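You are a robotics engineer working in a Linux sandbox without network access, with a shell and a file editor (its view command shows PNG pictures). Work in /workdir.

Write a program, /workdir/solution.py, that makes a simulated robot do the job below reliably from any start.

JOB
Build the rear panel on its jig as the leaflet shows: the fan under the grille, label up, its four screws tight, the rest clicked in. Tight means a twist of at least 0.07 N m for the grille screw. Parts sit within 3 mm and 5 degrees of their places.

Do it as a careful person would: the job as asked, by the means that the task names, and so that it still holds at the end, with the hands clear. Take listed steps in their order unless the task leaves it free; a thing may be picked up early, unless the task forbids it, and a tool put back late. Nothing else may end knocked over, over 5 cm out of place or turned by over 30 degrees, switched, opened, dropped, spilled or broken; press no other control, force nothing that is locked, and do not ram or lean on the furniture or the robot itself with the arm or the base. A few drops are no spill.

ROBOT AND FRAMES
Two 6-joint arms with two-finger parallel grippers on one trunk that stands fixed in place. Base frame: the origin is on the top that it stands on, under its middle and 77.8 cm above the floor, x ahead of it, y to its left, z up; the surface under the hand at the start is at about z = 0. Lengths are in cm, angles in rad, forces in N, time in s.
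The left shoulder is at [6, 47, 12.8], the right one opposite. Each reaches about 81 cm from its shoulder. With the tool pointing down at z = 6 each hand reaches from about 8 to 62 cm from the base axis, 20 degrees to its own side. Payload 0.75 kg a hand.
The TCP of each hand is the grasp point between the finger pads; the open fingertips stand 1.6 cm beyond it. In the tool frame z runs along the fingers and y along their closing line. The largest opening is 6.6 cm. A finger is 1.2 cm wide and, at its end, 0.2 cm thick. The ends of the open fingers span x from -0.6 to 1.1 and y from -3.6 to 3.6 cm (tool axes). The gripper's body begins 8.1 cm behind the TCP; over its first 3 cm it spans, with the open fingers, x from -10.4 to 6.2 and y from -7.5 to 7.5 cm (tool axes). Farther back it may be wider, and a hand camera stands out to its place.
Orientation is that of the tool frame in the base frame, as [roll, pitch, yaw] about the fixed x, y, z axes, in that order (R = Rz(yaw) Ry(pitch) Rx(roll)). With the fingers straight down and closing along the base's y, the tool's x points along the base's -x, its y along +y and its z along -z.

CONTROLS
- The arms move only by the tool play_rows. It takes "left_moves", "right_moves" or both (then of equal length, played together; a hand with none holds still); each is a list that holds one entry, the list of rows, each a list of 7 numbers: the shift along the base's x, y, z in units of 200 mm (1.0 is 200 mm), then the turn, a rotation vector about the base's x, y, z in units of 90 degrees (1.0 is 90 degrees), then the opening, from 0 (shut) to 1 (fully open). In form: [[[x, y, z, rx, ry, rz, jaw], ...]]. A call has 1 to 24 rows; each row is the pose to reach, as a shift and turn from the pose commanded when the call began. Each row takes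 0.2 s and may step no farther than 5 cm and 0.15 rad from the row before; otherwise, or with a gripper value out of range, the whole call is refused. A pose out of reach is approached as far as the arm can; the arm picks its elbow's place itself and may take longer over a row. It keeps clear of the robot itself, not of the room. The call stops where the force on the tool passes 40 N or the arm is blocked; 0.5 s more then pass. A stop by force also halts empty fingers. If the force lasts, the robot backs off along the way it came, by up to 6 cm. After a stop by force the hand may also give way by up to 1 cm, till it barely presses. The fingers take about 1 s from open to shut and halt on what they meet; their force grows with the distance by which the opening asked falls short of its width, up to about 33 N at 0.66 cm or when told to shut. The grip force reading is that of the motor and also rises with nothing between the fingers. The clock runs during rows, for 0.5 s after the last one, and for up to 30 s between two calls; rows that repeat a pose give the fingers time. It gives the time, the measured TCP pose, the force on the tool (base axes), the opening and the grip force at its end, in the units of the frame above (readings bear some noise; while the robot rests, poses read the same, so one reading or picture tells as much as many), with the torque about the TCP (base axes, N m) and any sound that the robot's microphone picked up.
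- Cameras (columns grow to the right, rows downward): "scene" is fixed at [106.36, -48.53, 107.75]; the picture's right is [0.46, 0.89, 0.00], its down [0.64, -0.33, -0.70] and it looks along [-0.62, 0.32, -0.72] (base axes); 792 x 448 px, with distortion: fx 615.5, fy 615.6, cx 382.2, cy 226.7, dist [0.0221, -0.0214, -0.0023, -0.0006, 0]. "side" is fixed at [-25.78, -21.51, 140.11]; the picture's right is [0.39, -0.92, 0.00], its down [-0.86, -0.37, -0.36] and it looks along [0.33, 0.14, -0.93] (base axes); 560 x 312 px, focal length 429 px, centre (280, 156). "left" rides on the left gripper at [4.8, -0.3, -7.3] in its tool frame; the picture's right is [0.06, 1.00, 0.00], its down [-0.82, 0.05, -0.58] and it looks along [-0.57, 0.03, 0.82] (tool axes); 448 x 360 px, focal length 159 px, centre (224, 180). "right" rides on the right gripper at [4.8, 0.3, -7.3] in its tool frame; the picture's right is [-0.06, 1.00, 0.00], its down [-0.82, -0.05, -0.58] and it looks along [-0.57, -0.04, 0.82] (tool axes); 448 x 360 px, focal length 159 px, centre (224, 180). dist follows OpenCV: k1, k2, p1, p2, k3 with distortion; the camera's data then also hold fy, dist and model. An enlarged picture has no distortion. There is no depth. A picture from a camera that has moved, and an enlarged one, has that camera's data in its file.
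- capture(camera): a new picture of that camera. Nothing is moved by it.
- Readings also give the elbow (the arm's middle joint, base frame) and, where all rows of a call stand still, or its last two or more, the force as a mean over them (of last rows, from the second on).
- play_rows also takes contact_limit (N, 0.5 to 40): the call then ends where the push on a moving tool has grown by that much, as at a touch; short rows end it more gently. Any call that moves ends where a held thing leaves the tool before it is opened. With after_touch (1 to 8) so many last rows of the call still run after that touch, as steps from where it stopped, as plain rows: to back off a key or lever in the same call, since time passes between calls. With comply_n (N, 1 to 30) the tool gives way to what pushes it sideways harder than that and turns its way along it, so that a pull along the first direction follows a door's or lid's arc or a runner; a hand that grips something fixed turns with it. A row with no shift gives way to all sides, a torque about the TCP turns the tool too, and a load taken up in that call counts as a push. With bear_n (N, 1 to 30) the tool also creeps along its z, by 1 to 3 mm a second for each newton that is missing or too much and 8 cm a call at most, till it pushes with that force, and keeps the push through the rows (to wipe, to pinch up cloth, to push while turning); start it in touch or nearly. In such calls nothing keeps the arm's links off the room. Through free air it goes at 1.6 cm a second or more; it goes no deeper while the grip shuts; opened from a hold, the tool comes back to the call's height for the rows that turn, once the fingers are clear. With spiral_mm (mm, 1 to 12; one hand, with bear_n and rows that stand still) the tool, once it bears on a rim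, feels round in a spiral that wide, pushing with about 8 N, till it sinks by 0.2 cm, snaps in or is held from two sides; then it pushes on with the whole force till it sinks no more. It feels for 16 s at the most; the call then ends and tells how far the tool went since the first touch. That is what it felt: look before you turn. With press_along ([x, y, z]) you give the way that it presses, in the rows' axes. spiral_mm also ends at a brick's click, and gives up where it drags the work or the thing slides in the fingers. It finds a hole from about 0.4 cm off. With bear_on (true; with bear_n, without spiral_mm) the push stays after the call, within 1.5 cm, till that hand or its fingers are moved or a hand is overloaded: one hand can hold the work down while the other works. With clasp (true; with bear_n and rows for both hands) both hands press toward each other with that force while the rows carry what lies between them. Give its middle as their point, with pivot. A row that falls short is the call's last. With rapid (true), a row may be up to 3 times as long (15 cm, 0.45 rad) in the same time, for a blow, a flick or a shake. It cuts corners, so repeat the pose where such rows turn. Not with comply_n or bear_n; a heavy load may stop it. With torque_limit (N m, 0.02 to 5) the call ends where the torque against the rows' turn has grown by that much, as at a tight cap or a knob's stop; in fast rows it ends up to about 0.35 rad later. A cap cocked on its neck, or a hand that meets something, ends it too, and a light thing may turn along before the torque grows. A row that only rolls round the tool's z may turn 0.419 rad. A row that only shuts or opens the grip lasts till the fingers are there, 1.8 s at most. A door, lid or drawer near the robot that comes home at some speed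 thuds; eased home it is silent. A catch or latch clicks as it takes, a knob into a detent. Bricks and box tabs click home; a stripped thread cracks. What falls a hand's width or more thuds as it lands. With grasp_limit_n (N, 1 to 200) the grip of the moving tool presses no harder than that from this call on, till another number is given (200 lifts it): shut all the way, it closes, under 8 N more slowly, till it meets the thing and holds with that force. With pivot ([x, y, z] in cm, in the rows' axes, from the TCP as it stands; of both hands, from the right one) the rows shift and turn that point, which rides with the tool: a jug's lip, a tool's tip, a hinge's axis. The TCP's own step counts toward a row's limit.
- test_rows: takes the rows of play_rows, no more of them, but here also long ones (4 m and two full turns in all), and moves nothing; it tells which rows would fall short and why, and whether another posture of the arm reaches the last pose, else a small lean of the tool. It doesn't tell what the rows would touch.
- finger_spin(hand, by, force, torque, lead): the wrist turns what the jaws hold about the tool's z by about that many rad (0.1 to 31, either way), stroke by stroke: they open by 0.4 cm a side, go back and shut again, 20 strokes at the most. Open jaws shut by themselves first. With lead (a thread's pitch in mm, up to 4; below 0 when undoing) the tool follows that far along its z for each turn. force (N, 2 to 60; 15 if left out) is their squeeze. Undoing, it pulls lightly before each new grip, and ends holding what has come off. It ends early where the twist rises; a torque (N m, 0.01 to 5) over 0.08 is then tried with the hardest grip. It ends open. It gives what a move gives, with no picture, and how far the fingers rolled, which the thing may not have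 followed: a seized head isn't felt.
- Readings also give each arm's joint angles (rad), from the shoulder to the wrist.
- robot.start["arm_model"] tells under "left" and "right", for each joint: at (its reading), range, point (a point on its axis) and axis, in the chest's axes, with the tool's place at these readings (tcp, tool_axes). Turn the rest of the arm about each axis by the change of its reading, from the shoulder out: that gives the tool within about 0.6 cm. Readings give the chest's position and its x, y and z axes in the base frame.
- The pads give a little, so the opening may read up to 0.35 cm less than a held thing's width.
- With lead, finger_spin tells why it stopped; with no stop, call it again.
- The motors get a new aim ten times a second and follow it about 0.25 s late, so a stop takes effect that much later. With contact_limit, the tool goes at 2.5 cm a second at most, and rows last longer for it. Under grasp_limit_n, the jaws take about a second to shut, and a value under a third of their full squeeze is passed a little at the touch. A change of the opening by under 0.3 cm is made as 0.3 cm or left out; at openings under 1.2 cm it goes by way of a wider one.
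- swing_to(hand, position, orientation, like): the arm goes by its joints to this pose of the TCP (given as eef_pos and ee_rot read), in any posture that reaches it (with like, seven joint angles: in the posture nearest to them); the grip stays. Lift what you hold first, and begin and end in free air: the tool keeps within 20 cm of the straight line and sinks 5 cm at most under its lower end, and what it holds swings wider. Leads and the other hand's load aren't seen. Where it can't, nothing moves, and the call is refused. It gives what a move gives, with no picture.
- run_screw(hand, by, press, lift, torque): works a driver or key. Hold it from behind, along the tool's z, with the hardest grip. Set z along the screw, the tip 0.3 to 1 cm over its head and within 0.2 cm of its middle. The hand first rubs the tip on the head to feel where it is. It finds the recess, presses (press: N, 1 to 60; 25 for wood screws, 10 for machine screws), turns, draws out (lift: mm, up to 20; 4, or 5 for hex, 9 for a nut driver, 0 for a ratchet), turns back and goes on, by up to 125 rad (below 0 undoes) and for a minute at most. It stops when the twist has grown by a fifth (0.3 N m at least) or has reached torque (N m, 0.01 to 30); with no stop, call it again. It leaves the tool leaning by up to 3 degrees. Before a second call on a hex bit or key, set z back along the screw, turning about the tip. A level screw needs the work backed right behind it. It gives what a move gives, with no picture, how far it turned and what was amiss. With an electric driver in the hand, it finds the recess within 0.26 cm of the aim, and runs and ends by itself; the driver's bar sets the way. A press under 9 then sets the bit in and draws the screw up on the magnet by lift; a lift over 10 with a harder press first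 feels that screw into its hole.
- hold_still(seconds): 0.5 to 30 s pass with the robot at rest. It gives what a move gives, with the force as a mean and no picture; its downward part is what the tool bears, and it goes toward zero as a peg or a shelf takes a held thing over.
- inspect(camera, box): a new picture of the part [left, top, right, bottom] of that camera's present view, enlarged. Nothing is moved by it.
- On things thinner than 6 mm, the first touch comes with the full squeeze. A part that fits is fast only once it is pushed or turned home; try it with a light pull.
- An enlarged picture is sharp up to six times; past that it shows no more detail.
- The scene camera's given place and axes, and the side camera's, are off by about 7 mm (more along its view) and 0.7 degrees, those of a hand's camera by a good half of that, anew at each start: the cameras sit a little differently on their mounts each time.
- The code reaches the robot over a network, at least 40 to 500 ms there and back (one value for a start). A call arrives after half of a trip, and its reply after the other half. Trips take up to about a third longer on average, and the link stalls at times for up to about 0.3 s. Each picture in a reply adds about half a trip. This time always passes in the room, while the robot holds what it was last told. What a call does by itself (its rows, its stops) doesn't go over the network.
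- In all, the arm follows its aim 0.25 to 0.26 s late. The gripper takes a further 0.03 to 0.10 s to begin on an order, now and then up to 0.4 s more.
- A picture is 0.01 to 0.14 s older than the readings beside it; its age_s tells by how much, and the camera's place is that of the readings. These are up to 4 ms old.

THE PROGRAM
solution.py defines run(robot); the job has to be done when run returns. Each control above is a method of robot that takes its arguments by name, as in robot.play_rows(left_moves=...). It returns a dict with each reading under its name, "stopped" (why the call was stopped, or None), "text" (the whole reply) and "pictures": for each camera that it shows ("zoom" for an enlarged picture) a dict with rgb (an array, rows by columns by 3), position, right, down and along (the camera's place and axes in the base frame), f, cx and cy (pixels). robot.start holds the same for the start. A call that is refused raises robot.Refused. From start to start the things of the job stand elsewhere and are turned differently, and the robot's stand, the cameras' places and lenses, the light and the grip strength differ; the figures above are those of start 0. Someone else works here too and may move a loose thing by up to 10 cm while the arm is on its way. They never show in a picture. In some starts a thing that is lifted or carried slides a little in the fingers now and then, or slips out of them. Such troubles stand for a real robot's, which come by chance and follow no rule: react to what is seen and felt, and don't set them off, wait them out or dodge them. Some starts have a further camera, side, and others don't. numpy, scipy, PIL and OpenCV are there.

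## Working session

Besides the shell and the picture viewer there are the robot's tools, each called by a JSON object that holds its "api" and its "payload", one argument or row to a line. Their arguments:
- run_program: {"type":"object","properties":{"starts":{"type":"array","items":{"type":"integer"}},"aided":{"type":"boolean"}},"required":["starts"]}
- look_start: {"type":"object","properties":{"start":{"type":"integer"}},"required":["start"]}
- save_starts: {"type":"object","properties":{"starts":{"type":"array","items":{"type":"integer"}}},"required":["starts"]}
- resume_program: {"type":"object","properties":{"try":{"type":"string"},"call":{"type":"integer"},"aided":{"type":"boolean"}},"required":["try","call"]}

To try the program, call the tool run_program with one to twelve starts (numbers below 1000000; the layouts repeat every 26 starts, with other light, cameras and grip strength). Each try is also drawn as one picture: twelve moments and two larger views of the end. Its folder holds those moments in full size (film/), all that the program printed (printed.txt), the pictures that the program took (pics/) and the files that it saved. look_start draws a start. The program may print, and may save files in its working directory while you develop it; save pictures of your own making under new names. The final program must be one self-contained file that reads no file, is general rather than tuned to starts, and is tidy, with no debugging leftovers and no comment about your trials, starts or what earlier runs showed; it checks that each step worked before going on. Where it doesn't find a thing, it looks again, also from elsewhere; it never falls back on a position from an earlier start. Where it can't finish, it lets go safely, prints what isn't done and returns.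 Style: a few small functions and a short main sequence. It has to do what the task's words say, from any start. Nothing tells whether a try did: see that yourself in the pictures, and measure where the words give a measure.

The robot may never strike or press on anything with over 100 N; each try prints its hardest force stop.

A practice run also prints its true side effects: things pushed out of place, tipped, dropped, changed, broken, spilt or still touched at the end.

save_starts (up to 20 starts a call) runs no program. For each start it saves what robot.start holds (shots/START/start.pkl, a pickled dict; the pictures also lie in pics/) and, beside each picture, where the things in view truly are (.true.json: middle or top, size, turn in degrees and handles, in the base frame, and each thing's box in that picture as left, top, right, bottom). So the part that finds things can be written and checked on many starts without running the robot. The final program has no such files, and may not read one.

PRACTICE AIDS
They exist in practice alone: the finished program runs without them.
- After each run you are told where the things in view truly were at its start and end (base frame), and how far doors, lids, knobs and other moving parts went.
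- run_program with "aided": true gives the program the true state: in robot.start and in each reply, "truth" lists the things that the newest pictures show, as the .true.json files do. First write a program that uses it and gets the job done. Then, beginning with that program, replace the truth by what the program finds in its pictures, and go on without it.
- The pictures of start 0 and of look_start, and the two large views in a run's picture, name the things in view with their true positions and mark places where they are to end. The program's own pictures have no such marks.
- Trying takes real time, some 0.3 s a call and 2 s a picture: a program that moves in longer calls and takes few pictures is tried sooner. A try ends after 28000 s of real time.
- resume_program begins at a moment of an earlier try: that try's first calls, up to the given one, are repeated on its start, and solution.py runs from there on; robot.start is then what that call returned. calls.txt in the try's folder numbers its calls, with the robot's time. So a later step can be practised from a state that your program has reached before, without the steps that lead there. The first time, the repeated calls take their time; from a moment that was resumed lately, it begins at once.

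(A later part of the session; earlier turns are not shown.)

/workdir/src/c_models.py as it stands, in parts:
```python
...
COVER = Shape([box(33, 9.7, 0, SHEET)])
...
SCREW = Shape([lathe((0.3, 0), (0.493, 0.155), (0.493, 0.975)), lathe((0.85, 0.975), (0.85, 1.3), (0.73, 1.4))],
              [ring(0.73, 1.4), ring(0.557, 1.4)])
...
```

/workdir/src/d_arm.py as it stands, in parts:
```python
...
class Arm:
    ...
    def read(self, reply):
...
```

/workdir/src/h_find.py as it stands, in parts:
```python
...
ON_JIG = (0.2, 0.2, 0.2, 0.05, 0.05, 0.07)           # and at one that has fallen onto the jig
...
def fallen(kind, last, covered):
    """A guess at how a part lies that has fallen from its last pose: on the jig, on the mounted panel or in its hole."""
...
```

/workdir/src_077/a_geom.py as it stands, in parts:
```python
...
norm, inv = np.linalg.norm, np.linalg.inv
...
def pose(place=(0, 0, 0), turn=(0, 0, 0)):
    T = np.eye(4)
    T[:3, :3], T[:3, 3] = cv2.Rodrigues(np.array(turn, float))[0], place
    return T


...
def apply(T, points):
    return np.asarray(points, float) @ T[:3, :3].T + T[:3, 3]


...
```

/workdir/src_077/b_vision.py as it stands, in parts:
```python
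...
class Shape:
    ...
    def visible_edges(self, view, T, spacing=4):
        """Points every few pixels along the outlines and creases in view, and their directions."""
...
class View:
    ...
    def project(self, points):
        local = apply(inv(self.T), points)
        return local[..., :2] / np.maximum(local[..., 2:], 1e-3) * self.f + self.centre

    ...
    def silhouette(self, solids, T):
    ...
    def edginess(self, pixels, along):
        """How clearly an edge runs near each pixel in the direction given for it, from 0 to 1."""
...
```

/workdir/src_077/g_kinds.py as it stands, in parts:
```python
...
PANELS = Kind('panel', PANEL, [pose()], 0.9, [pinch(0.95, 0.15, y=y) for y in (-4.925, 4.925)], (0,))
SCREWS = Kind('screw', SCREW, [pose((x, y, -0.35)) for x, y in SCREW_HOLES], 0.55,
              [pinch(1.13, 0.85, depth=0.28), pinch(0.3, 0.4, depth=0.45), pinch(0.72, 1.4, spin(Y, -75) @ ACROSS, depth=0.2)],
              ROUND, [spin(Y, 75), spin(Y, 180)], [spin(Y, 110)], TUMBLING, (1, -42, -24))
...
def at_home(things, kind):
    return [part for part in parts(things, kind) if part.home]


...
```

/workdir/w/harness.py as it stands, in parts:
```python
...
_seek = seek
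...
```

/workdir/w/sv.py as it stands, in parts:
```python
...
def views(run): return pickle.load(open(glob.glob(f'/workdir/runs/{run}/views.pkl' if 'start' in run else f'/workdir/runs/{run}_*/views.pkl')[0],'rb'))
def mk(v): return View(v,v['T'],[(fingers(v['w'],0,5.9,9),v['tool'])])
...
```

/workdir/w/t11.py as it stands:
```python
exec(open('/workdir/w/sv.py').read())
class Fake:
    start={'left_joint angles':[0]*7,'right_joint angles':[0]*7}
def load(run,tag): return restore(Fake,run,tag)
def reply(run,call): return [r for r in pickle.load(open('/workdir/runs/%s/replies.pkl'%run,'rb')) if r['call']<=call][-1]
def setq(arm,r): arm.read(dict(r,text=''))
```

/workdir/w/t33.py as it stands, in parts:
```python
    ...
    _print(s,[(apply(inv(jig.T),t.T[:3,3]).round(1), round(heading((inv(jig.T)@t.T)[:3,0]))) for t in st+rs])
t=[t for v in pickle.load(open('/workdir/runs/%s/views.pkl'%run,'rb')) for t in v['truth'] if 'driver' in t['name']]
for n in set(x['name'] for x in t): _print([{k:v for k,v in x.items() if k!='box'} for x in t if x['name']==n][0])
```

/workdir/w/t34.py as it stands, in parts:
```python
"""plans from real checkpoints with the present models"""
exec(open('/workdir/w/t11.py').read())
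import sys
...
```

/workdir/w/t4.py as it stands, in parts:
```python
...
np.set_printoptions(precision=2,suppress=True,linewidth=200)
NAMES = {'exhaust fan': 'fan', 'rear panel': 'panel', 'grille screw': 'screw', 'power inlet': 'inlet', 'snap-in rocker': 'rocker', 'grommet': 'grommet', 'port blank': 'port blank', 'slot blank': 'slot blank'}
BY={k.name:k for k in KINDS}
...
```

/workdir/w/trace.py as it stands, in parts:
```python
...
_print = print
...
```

View /workdir/w/m.png

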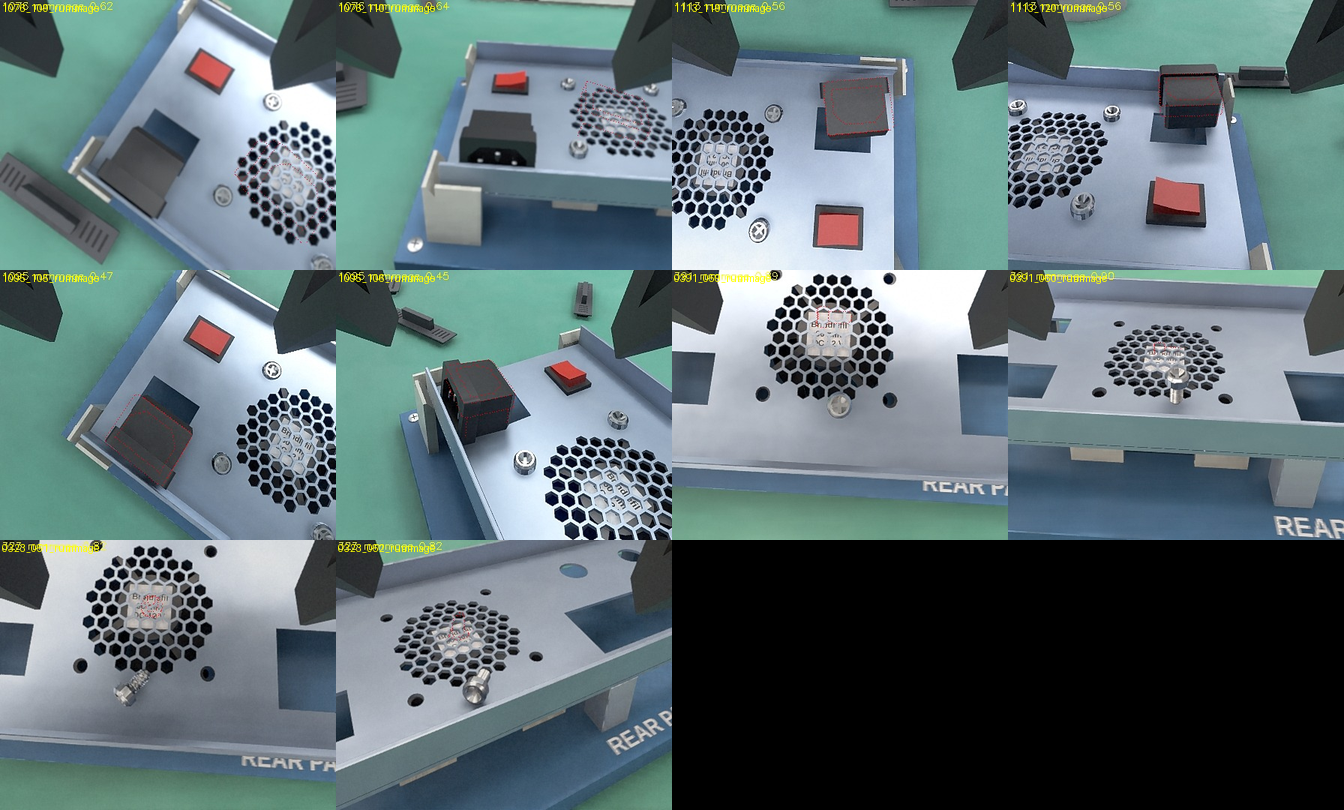

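```bash
cd /workdir && cat > w/t35.py <<'EOF'
exec(open('/workdir/w/t11.py').read())
import re,sys
def clutter(view, shape, T):
    P, D = shape.visible_edges(view, T)
    if not len(P): return 1
    P, D = apply(T, P), D @ T[:3,:3].T; px = view.project(P); al = view.project(P + 1e-3*D) - px; al/=norm(al,axis=1)[:,None]+1e-12
    return view.edginess(px, al[:, ::-1]*(1,-1)).mean()
def around(view, shape, T):
    m = view.silhouette(shape.solids, T); ringm = cv2.dilate(m, np.ones((21,21))) - cv2.dilate(m, np.ones((7,7)))
    view.edginess(np.zeros((1,2)), np.ones((1,2))); return view.edges.mean(0)[ringm>0].mean() if ringm.any() else 1
out=[]
for run,call in (('56',391),('56',415),('57',323),('57',347),('57',374)):
    d='/workdir/runs/078_start'+run; V=[v for v in pickle.load(open(d+'/views.pkl','rb')) if v['call']<=call][-2:]; views=[mk(v) for v in V]
    arms,things,jig=load('078_start'+run,'screw1'); covers=[(COVER,p.T) for p in at_home(things,PANELS)]; views[0].blockers=views[1].blockers=covers
    tr=np.array([t['centre'] for t in V[0]['truth'] if t['name']=='grille screw' and t['centre'][2]>3.5][0])+(jig.T[:3,3]-np.array([25.8,-2 if run=='56' else 3,0]))
    last=pose(tr+(.5,.3,1.5)); spread=(.4,.4,.1,.08,.08,.1)
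    fits=[_seek(views[0],SCREW,fallen(SCREWS,last,covers),spread) for _ in range(400)]
    rows=[]
    for f in fits:
        if f.share<.55: continue
        g=_seek(views[1],SCREW,f.T,ON_JIG)
        rows.append((norm(apply(f.T,SCREW.middle)-tr)<.4,f.share,g.share,f.snug,g.snug,clutter(views[0],SCREW,f.T),clutter(views[1],SCREW,g.T),around(views[0],SCREW,f.T),around(views[1],SCREW,g.T),len(SCREW.visible_edges(views[0],f.T)[0])))
    out.append(np.array(rows))
pickle.dump(out,open('/tmp/o.pkl','wb'))
for R in out:
    t=R[:,0]>0; s=''
    for name,sc in (('share',np.minimum(R[:,1],R[:,2])),('snug',np.minimum(R[:,3],R[:,4])),('sh-cl',np.minimum(R[:,1]-R[:,5],R[:,2]-R[:,6])),('sh-.5ar',np.minimum(R[:,1]-.5*R[:,7],R[:,2]-.5*R[:,8])),('sh-ar',np.minimum(R[:,1]-R[:,7],R[:,2]-R[:,8]))):
        s+=' %s %.2f/%.2f'%(name,sc[t].max() if t.any() else 0,sc[~t].max())
    _print(t.sum(),s)
EOF
time python w/t35.py
```

```text
138  share 0.87/0.87 snug 0.52/0.50 sh-cl 0.11/0.14 sh-.5ar 0.57/0.52 sh-ar 0.23/0.25
151  share 0.92/0.90 snug 0.67/0.57 sh-cl 0.26/0.25 sh-.5ar 0.62/0.61 sh-ar 0.32/0.30
73  share 0.71/0.80 snug 0.41/0.48 sh-cl -0.00/0.09 sh-.5ar 0.47/0.50 sh-ar 0.28/0.29
120  share 0.82/0.76 snug 0.51/0.47 sh-cl 0.14/0.08 sh-.5ar 0.63/0.52 sh-ar 0.45/0.38
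117  share 0.83/0.78 snug 0.51/0.49 sh-cl 0.14/0.10 sh-.5ar 0.67/0.51 sh-ar 0.43/0.35
real	1m55.727s
user	1m54.998s
sys	0m0.170s
```

```bash
cd /workdir && ls src exp w | head -120 && wc -l src/*.py && cat build.sh
```

```text
exp:
driver.py
drop.py
e1.py
e10.py
e11.py
e12.py
e13.py
e14.py
e15.py
e16.py
e17.py
e18.py
e19.py
e2.py
e20.py
e21.py
e3.py
e4.py
e5.py
e6.py
e7.py
e8.py
e9.py
full.py
ladder.py
p1.py
p2.py
p3.py
p4.py
p5.py
s1.py
s2.py
torque.py

src:
a_geom.py
b_vision.py
c_models.py
d_arm.py
e_calib.py
f_room.py
g_kinds.py
h_find.py
i_plan.py
j_handle.py
k_job.py

w:
__pycache__
at.py
ba1.py
ba2.py
c.sh
cal1.pkl
cal1.py
cal5.pkl
dbg.py
dv.py
ed.py
fing.py
fing2.py
fing3.py
fit0.py
fr1.py
fr2.py
harness.py
id.pkl
j_handle_old.py
kin1.pkl
kin1.py
layouts.pkl
lg.sh
lib0.py
lib1.py
m.png
m2.png
models0.py
mont.py
o1.txt
o2.txt
par1.pkl
par2.pkl
parts1.py
pick.py
screwviews.pkl
src_ctx4
sum.py
sum.txt
sv.py
t.py
t1.py
t10.py
t11.py
t12.py
t13.py
t14.py
t15.py
t16.py
t17.py
t18.py
t19.py
t2.py
t20.py
t21.py
t22.py
t23.py
t24.py
t25.py
t26.py
t27.py
t28.py
t29.py
t3.py
t30.py
t31.py
t32.py
t33.py
t34.py
t35.py
  111 src/a_geom.py
  218 src/b_vision.py
   64 src/c_models.py
  287 src/d_arm.py
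  116 src/e_calib.py
   30 src/f_room.py
   78 src/g_kinds.py
  245 src/h_find.py
  109 src/i_plan.py
  247 src/j_handle.py
  161 src/k_job.py
 1666 total
#!/bin/bash
# build.sh [experiment.py]: with an experiment adds the dev harness; without makes the final file
cd /workdir
if [ -n "$1" ]; then cat src/[a-z]_*.py w/harness.py w/trace.py $1 > solution.py; else cat src/[a-z]_*.py > solution.py; fi
python -m py_compile solution.py && wc -l solution.py
```

```bash
cd /workdir && cat src/h_find.py
```

```text
# ---------------------------------------------------------------- finding the parts

ON_BENCH = (0.2, 0.2, 0.08, 0.01, 0.01, 0.07)        # how far a guess at a lying part may be off
ON_JIG = (0.2, 0.2, 0.2, 0.05, 0.05, 0.07)           # and at one that has fallen onto the jig
CELL = 0.25
SURVEY = [(x, y) for y in (52, 32, 12, -8, -28, -44) for x in (4, 22, 40, 56)[::1 if y in (52, 12, -28) else -1]
          if np.hypot(x - 6, abs(y) - 47) > 12 and (x < 50 or y > 20)]


def cells(*ranges):
    return np.stack(np.meshgrid(*(np.arange(low, high, CELL) for low, high in ranges), 0, indexing='ij'), -1)[:, :, 0]


BENCH = cells((-8, 74), (-58, 68))


def from_jig(things, points):
    """Where these points are along and across the jig."""
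    return apply(inv(next(thing.T for thing in things if thing.shape is JIG)), points)[..., :2]


def ground(things, points):
    """The height of what a part at these points lies on: the bench or the jig's plate."""
    return 1.0 * (abs(from_jig(things, points)) < (18.1, 6.3)).all(-1)


def on_bench(things, points):
    return (abs(from_jig(things, points) - (0, 8.2)) < (58.5, 39.3)).all(-1)


def open_pixels(view, things, margin):
    """Where neither the fingers nor known things are in the picture."""
    covers = [(shape.solids, T) for shape, T in view.blockers[:1]] + [(thing.cover, thing.T) for thing in things]
    return 1 - cv2.dilate(np.max([view.silhouette(*cover) for cover in covers], 0), np.ones((margin, margin)))


def chart(views, things):
    """For each cell of the bench: how surely something unknown lies there, and whether it was seen."""
    points = BENCH + (0.4 + ground(things, BENCH))[..., None] * Z
    found, seen = np.zeros((2,) + BENCH.shape[:2])
    for view in views:
        u, v = np.moveaxis(view.project(points).astype(np.float32), -1, 0)
        free, far = open_pixels(view, things, 5), norm(points - view.T[:3, 3], axis=2)
        weight = on_bench(things, BENCH) * (far < 2 * view.T[2, 3]) / far ** 4
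        found += weight * cv2.remap(free & view.foreign(), u, v, cv2.INTER_NEAREST)
        seen += weight * cv2.remap(free, u, v, cv2.INTER_NEAREST)
    return found / (seen + 1e-8), seen > 0


def footprint(views, things, length, width, turn=16):
    """The pose of the rectangle, lying roughly along y, whose outline shows best on the bench."""
    found, seen = chart(views, things)
    filled, matches = (np.where(found > 0.85, 1, -1) * seen).astype(np.float32), []
    for yaw in range(-90 - turn, turn - 89, 2):
        outside = (abs(apply(spin(Z, -yaw), cells(*[(-24, 24.1)] * 2))[..., :2]) - (length / 2, width / 2)).max(-1)
        outline = -np.sign(outside) * (abs(outside) < 0.8)
        match = cv2.filter2D(filled, -1, outline / abs(outline).sum(), borderType=cv2.BORDER_CONSTANT)
        matches.append((match.max(), pose(BENCH.reshape(-1, 3)[match.argmax()]) @ spin(Z, yaw)))
    match, T = max(matches, key=lambda pair: pair[0])
    return T if match > 0.25 else None


def blobs(views, things):
    """The middle and size of each unknown thing on the bench, the plainest first."""
    found = cv2.GaussianBlur(chart(views, things)[0], (0, 0), 1)
    count, labels = cv2.connectedComponents((found > 0.3).astype(np.uint8))
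    seen = [(BENCH[labels == i], found[labels == i].max()) for i in range(1, count)]
    seen.sort(key=lambda blob: (-np.digitize(blob[1], (0.45, 0.62)), heading(blob[0].mean(0)) * -1))
    sizes = [norm(np.ptp(points, axis=0)) for points, _ in seen]
    return [(points.mean(0), size) for (points, _), size in zip(seen, sizes) if 0.3 < size < 22][:30]


def patches(view, free):
    """The filled outlines of the unknown things that lie wholly in the picture."""
    mask = cv2.morphologyEx(free & view.foreign(), cv2.MORPH_CLOSE, np.ones((5, 5)))
    mask = cv2.morphologyEx(mask, cv2.MORPH_OPEN, np.ones((3, 3)))
    for outline in cv2.findContours(mask, cv2.RETR_EXTERNAL, cv2.CHAIN_APPROX_SIMPLE)[0]:
        if cv2.contourArea(outline) > 900 and outline.min() > 0 and (outline < np.array(mask.shape[::-1]) - 1).all():
            yield cv2.drawContours(np.zeros_like(mask), [outline], -1, 1, -1) & free


def centre(mask):
    moments = cv2.moments(mask, True)
    return np.array([moments['m10'], moments['m01']]) / max(moments['m00'], 1)


def outline_of(view, kind, T):
    """A part's silhouette. The rim of a lying screw mirrors the bench, so that is left out."""
    slim = 0.82 if kind is SCREWS and T[2, 2] > -0.9 else 1
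    return view.silhouette([solid * (slim, slim, 1) for solid in kind.shape.solids], T)


def overlap(view, patch, free, kind, T):
    """How well the part's silhouette covers the patch, once it is shifted on its level onto it."""
    height = apply(T, kind.shape.middle)[2]
    for _ in range(3):
        drawn = outline_of(view, kind, T) & free
        shift = np.diff(view.on_level([centre(drawn), centre(patch)], height), axis=0)[0]
        T = pose(shift * drawn.any()) @ T
    return cv2.countNonZero(drawn & patch) / max(cv2.countNonZero(drawn | patch), 1), T


def refine(view, patch, free, kind, T):
    """A better pose, and how sure it is: for a screw by its outline, for the others by their edges too."""
    if kind is SCREWS:
        tries = [overlap(view, patch, free, kind, nudge(T, np.r_[[0] * 5, turn])) for turn in np.linspace(-0.1, 0.1, 7)]
        return *max(tries, key=lambda pair: pair[0]), kind
    fit = seek(view, kind.shape, T, ON_BENCH)
    return (overlap(view, patch, free, kind, fit.T)[0] + fit.share) / 2, fit.T, kind


def identify(view, patch, free, kinds, things):
    """How sure, at what pose and of which kind the part is that explains a patch best."""
    height = ground(things, view.on_level(centre(patch), 1.4))
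    spot, guesses, tried = pose((*view.on_level(centre(patch), height + 0.8)[:2], height)), [], []
    for kind in kinds:
        for rest in kind.rests:
            drawn = outline_of(view, kind, spot @ rest)
            if max(0.4 * patch.sum(), 0.6 * drawn.sum()) < (drawn & free).sum() < 2.5 * patch.sum():
                guesses += [(*overlap(view, patch, free, kind, spot @ spin(Z, yaw) @ rest), kind) for yaw in range(0, 360, 10)]
    guesses.sort(key=lambda guess: -guess[0])
    for cover, T, kind in guesses:
        alike = [norm(between(T @ twin, other)[3:]) < 0.6 for k, other in tried if k is kind for twin in kind.twins]
        if cover > max(guesses[0][0] - 0.15, 0.5) and len(tried) < 10 and not any(alike):
            tried.append((kind, T))
    return max([(0, None, None)] + [refine(view, patch, free, kind, T) for kind, T in tried], key=lambda result: result[0])


def facing(view, kind, T):
    """Of the turns that leave a part's outline as it is, the one that its print shows."""
    if kind.print is None:
        return T
    points, tone, step = kind.print
    return max((T @ spin(Z, turn) for turn in range(0, 360, step)),
               key=lambda turned: tone * view.colours(view.project(apply(turned, points))[None]).mean())


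def look_at(arms, point, distance, slant, size=None):
    """A view of a point from about that slant, by the arm that is handier; None if neither gets there."""
    ways = np.array(list(product(range(0, 360, 30), (0, 15, 30, 45))))
    poses = [sight(point, *way, distance) for way in ways]
    costs = abs(ways[:, 1] - slant) / 10 + CHANCE.uniform(0, slant / 15, len(ways))
    for arm in sorted(arms, key=lambda arm: arm.sign * point[1] + 8 * arm.parked):
        view = view_from(arm, poses, None if size is None else point, size, costs)
        if view:
            return view
    return None


def tour(arms, spots, distance, slant):
    return list(filter(None, (look_at(arms, np.r_[spot[:2], 0], distance, slant) for spot in spots)))


def missing(things, kinds=KINDS):
    return [kind for kind in kinds if len(parts(things, kind)) < len(kind.seats)]


def find_panel(arms, things, guess, slant):
    view = guess is not None and look_at(arms, guess[:3, 3], 28, slant)
    if view:
        view.blockers += [(thing.shape, thing.T) for thing in things if thing.cover]
        fits = [seek(view, PANEL, guess @ spin(Z, flip), (0.5, 0.5, 0.05, 0.005, 0.005, 0.03)) for flip in (0, 180)]
        best = max(fits, key=lambda fit: fit.share)
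        if best.share > 0.55:
            things.append(Part(PANELS, best.T))


def examine(arms, things, point, size, slant):
    """Takes a close look at a spot, and notes the parts that it knows there."""
    view = look_at(arms, point + (0.5 + ground(things, point)) * Z, max(size + 8, 18), slant, size + 3.5)
    free = view and open_pixels(view, things, 9)
    for patch in patches(view, free) if view else []:
        sure, T, kind = identify(view, patch, free, [kind for kind in KINDS if kind is not PANELS], things)
        if sure > (0.65 if kind is SCREWS else 0.73) and kind in missing(things) and on_bench(things, T[:3, 3]):
            if not (at_home(things, PANELS) and ground(things, T[:3, 3])):
                things.append(Part(kind, facing(view, kind, T)))


def find_parts(arms, things, views, slant, kinds=KINDS):
    if missing(things, [PANELS]):
        find_panel(arms, things, footprint(views, things, 33, 10, 44), slant)
    for point, size in blobs(views, things):
        known = any(thing.shape.distance(apply(inv(thing.T), point + 0.5 * Z)) < 0.3 for thing in things if isinstance(thing, Part))
        if missing(things, kinds) and not known:
            examine(arms, things, point, size, slant)


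def fallen(kind, last, covered):
    """A guess at how a part lies that has fallen from its last pose: on the jig, on the mounted panel or in its hole."""
    T, scatter, level = pose(turn=CHANCE.normal(0, 0.18, 3)) @ last, 1.5, PANEL_LEVEL + SHEET
    if not covered:
        level = CHANCE.uniform(0, 3.5)
    elif CHANCE.random() < 0.4:
        scatter, level = 0.3, level - CHANCE.uniform(0, kind.entry)
    elif len(kind.rests) > 1:
        T = spin(Z, CHANCE.uniform(0, 360)) @ kind.rests[CHANCE.integers(len(kind.rests))]
    else:
        T = spin(Z, CHANCE.normal(heading(last[:3, 0]), 12))
    return pose((*CHANCE.normal(apply(last, kind.shape.middle)[:2], scatter), level)) @ landed(kind.shape, T)


def rummage(arms, things, kind, last):
    """Looks by its edges for a part that has fallen onto the jig or the mounted panel. Two views have to agree."""
    point, covers = np.r_[apply(last, kind.shape.middle)[:2], PANEL_LEVEL], [(COVER, panel.T) for panel in at_home(things, PANELS)]
    views = [look_at(arms, point, kind.shape.radius + 15, slant, 2 * kind.shape.radius + 9) for slant in (0, 40)]
    if not all(views):
        return
    views[0].blockers = views[1].blockers = covers
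    spread, results = (0.4, 0.4, 0.1 if covers else 0.4, 0.08, 0.08, 0.1), [(0, None)]
    fits = [seek(views[0], kind.shape, fallen(kind, last, covers), spread) for _ in range(400)]
    fits = [fit for fit in fits if all(norm((fit.T - part.T)[:2, 3]) > 0.8 for part in parts(things, kind))]
    for fit in sorted(fits, key=lambda fit: -fit.share)[:60]:
        first = seek(views[0], kind.shape, fit.T, spread)
        results.append((min(first.share, seek(views[1], kind.shape, first.T, ON_JIG).share), first.T))
    sure, T = max(results, key=lambda result: result[0])
    if sure > 0.66:
        things.append(Part(kind, facing(views[0], kind, T)))


def search(arms, things, last, kinds=KINDS):
    """Looks for missing parts: near the pose where one was last, then farther round it, then from elsewhere."""
    near = last[:3, 3]
    for reach, distance, slant in ((0, 28, 0), (24, 24, 15), (100, 30, 0), (100, 22, 30)):
        if len(kinds) == 1 and missing(things, kinds) and ground(things, near) and (reach or not at_home(things, PANELS)):
            rummage(arms, things, kinds[0], last)
        if missing(things, kinds):
            spots = [near] + [spot for spot in SURVEY if norm(spot - near[:2]) < reach]
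            find_parts(arms, things, tour(arms, spots, distance, slant), slant, kinds)


def survey(arms, things, jig, unknown):
    """Finds the leaflet, the drivers' stand, the screw rest and all the parts."""
    views = tour(arms, SURVEY, 32, 0)
    charted = [*things, Thing(JIG, jig.T)]
    for shape, length, width, zone in ((LEAFLET, 42.5, 19, unknown[0]), (PANEL, 33, 10, None),
                                       (DRIVER_STAND, 20, 8, unknown[1]), (SCREW_REST, 11, 3, None)):
        T = footprint(views, charted, length, width)
        if T is not None:
            charted.append(Thing(shape, T))
            things[:] = [thing for thing in things if thing is not zone] + charted[-1:] * (shape is not PANEL)
    find_parts(arms, things, views, 0)
    search(arms, things, jig.T)
    things.remove(unknown[2])
```

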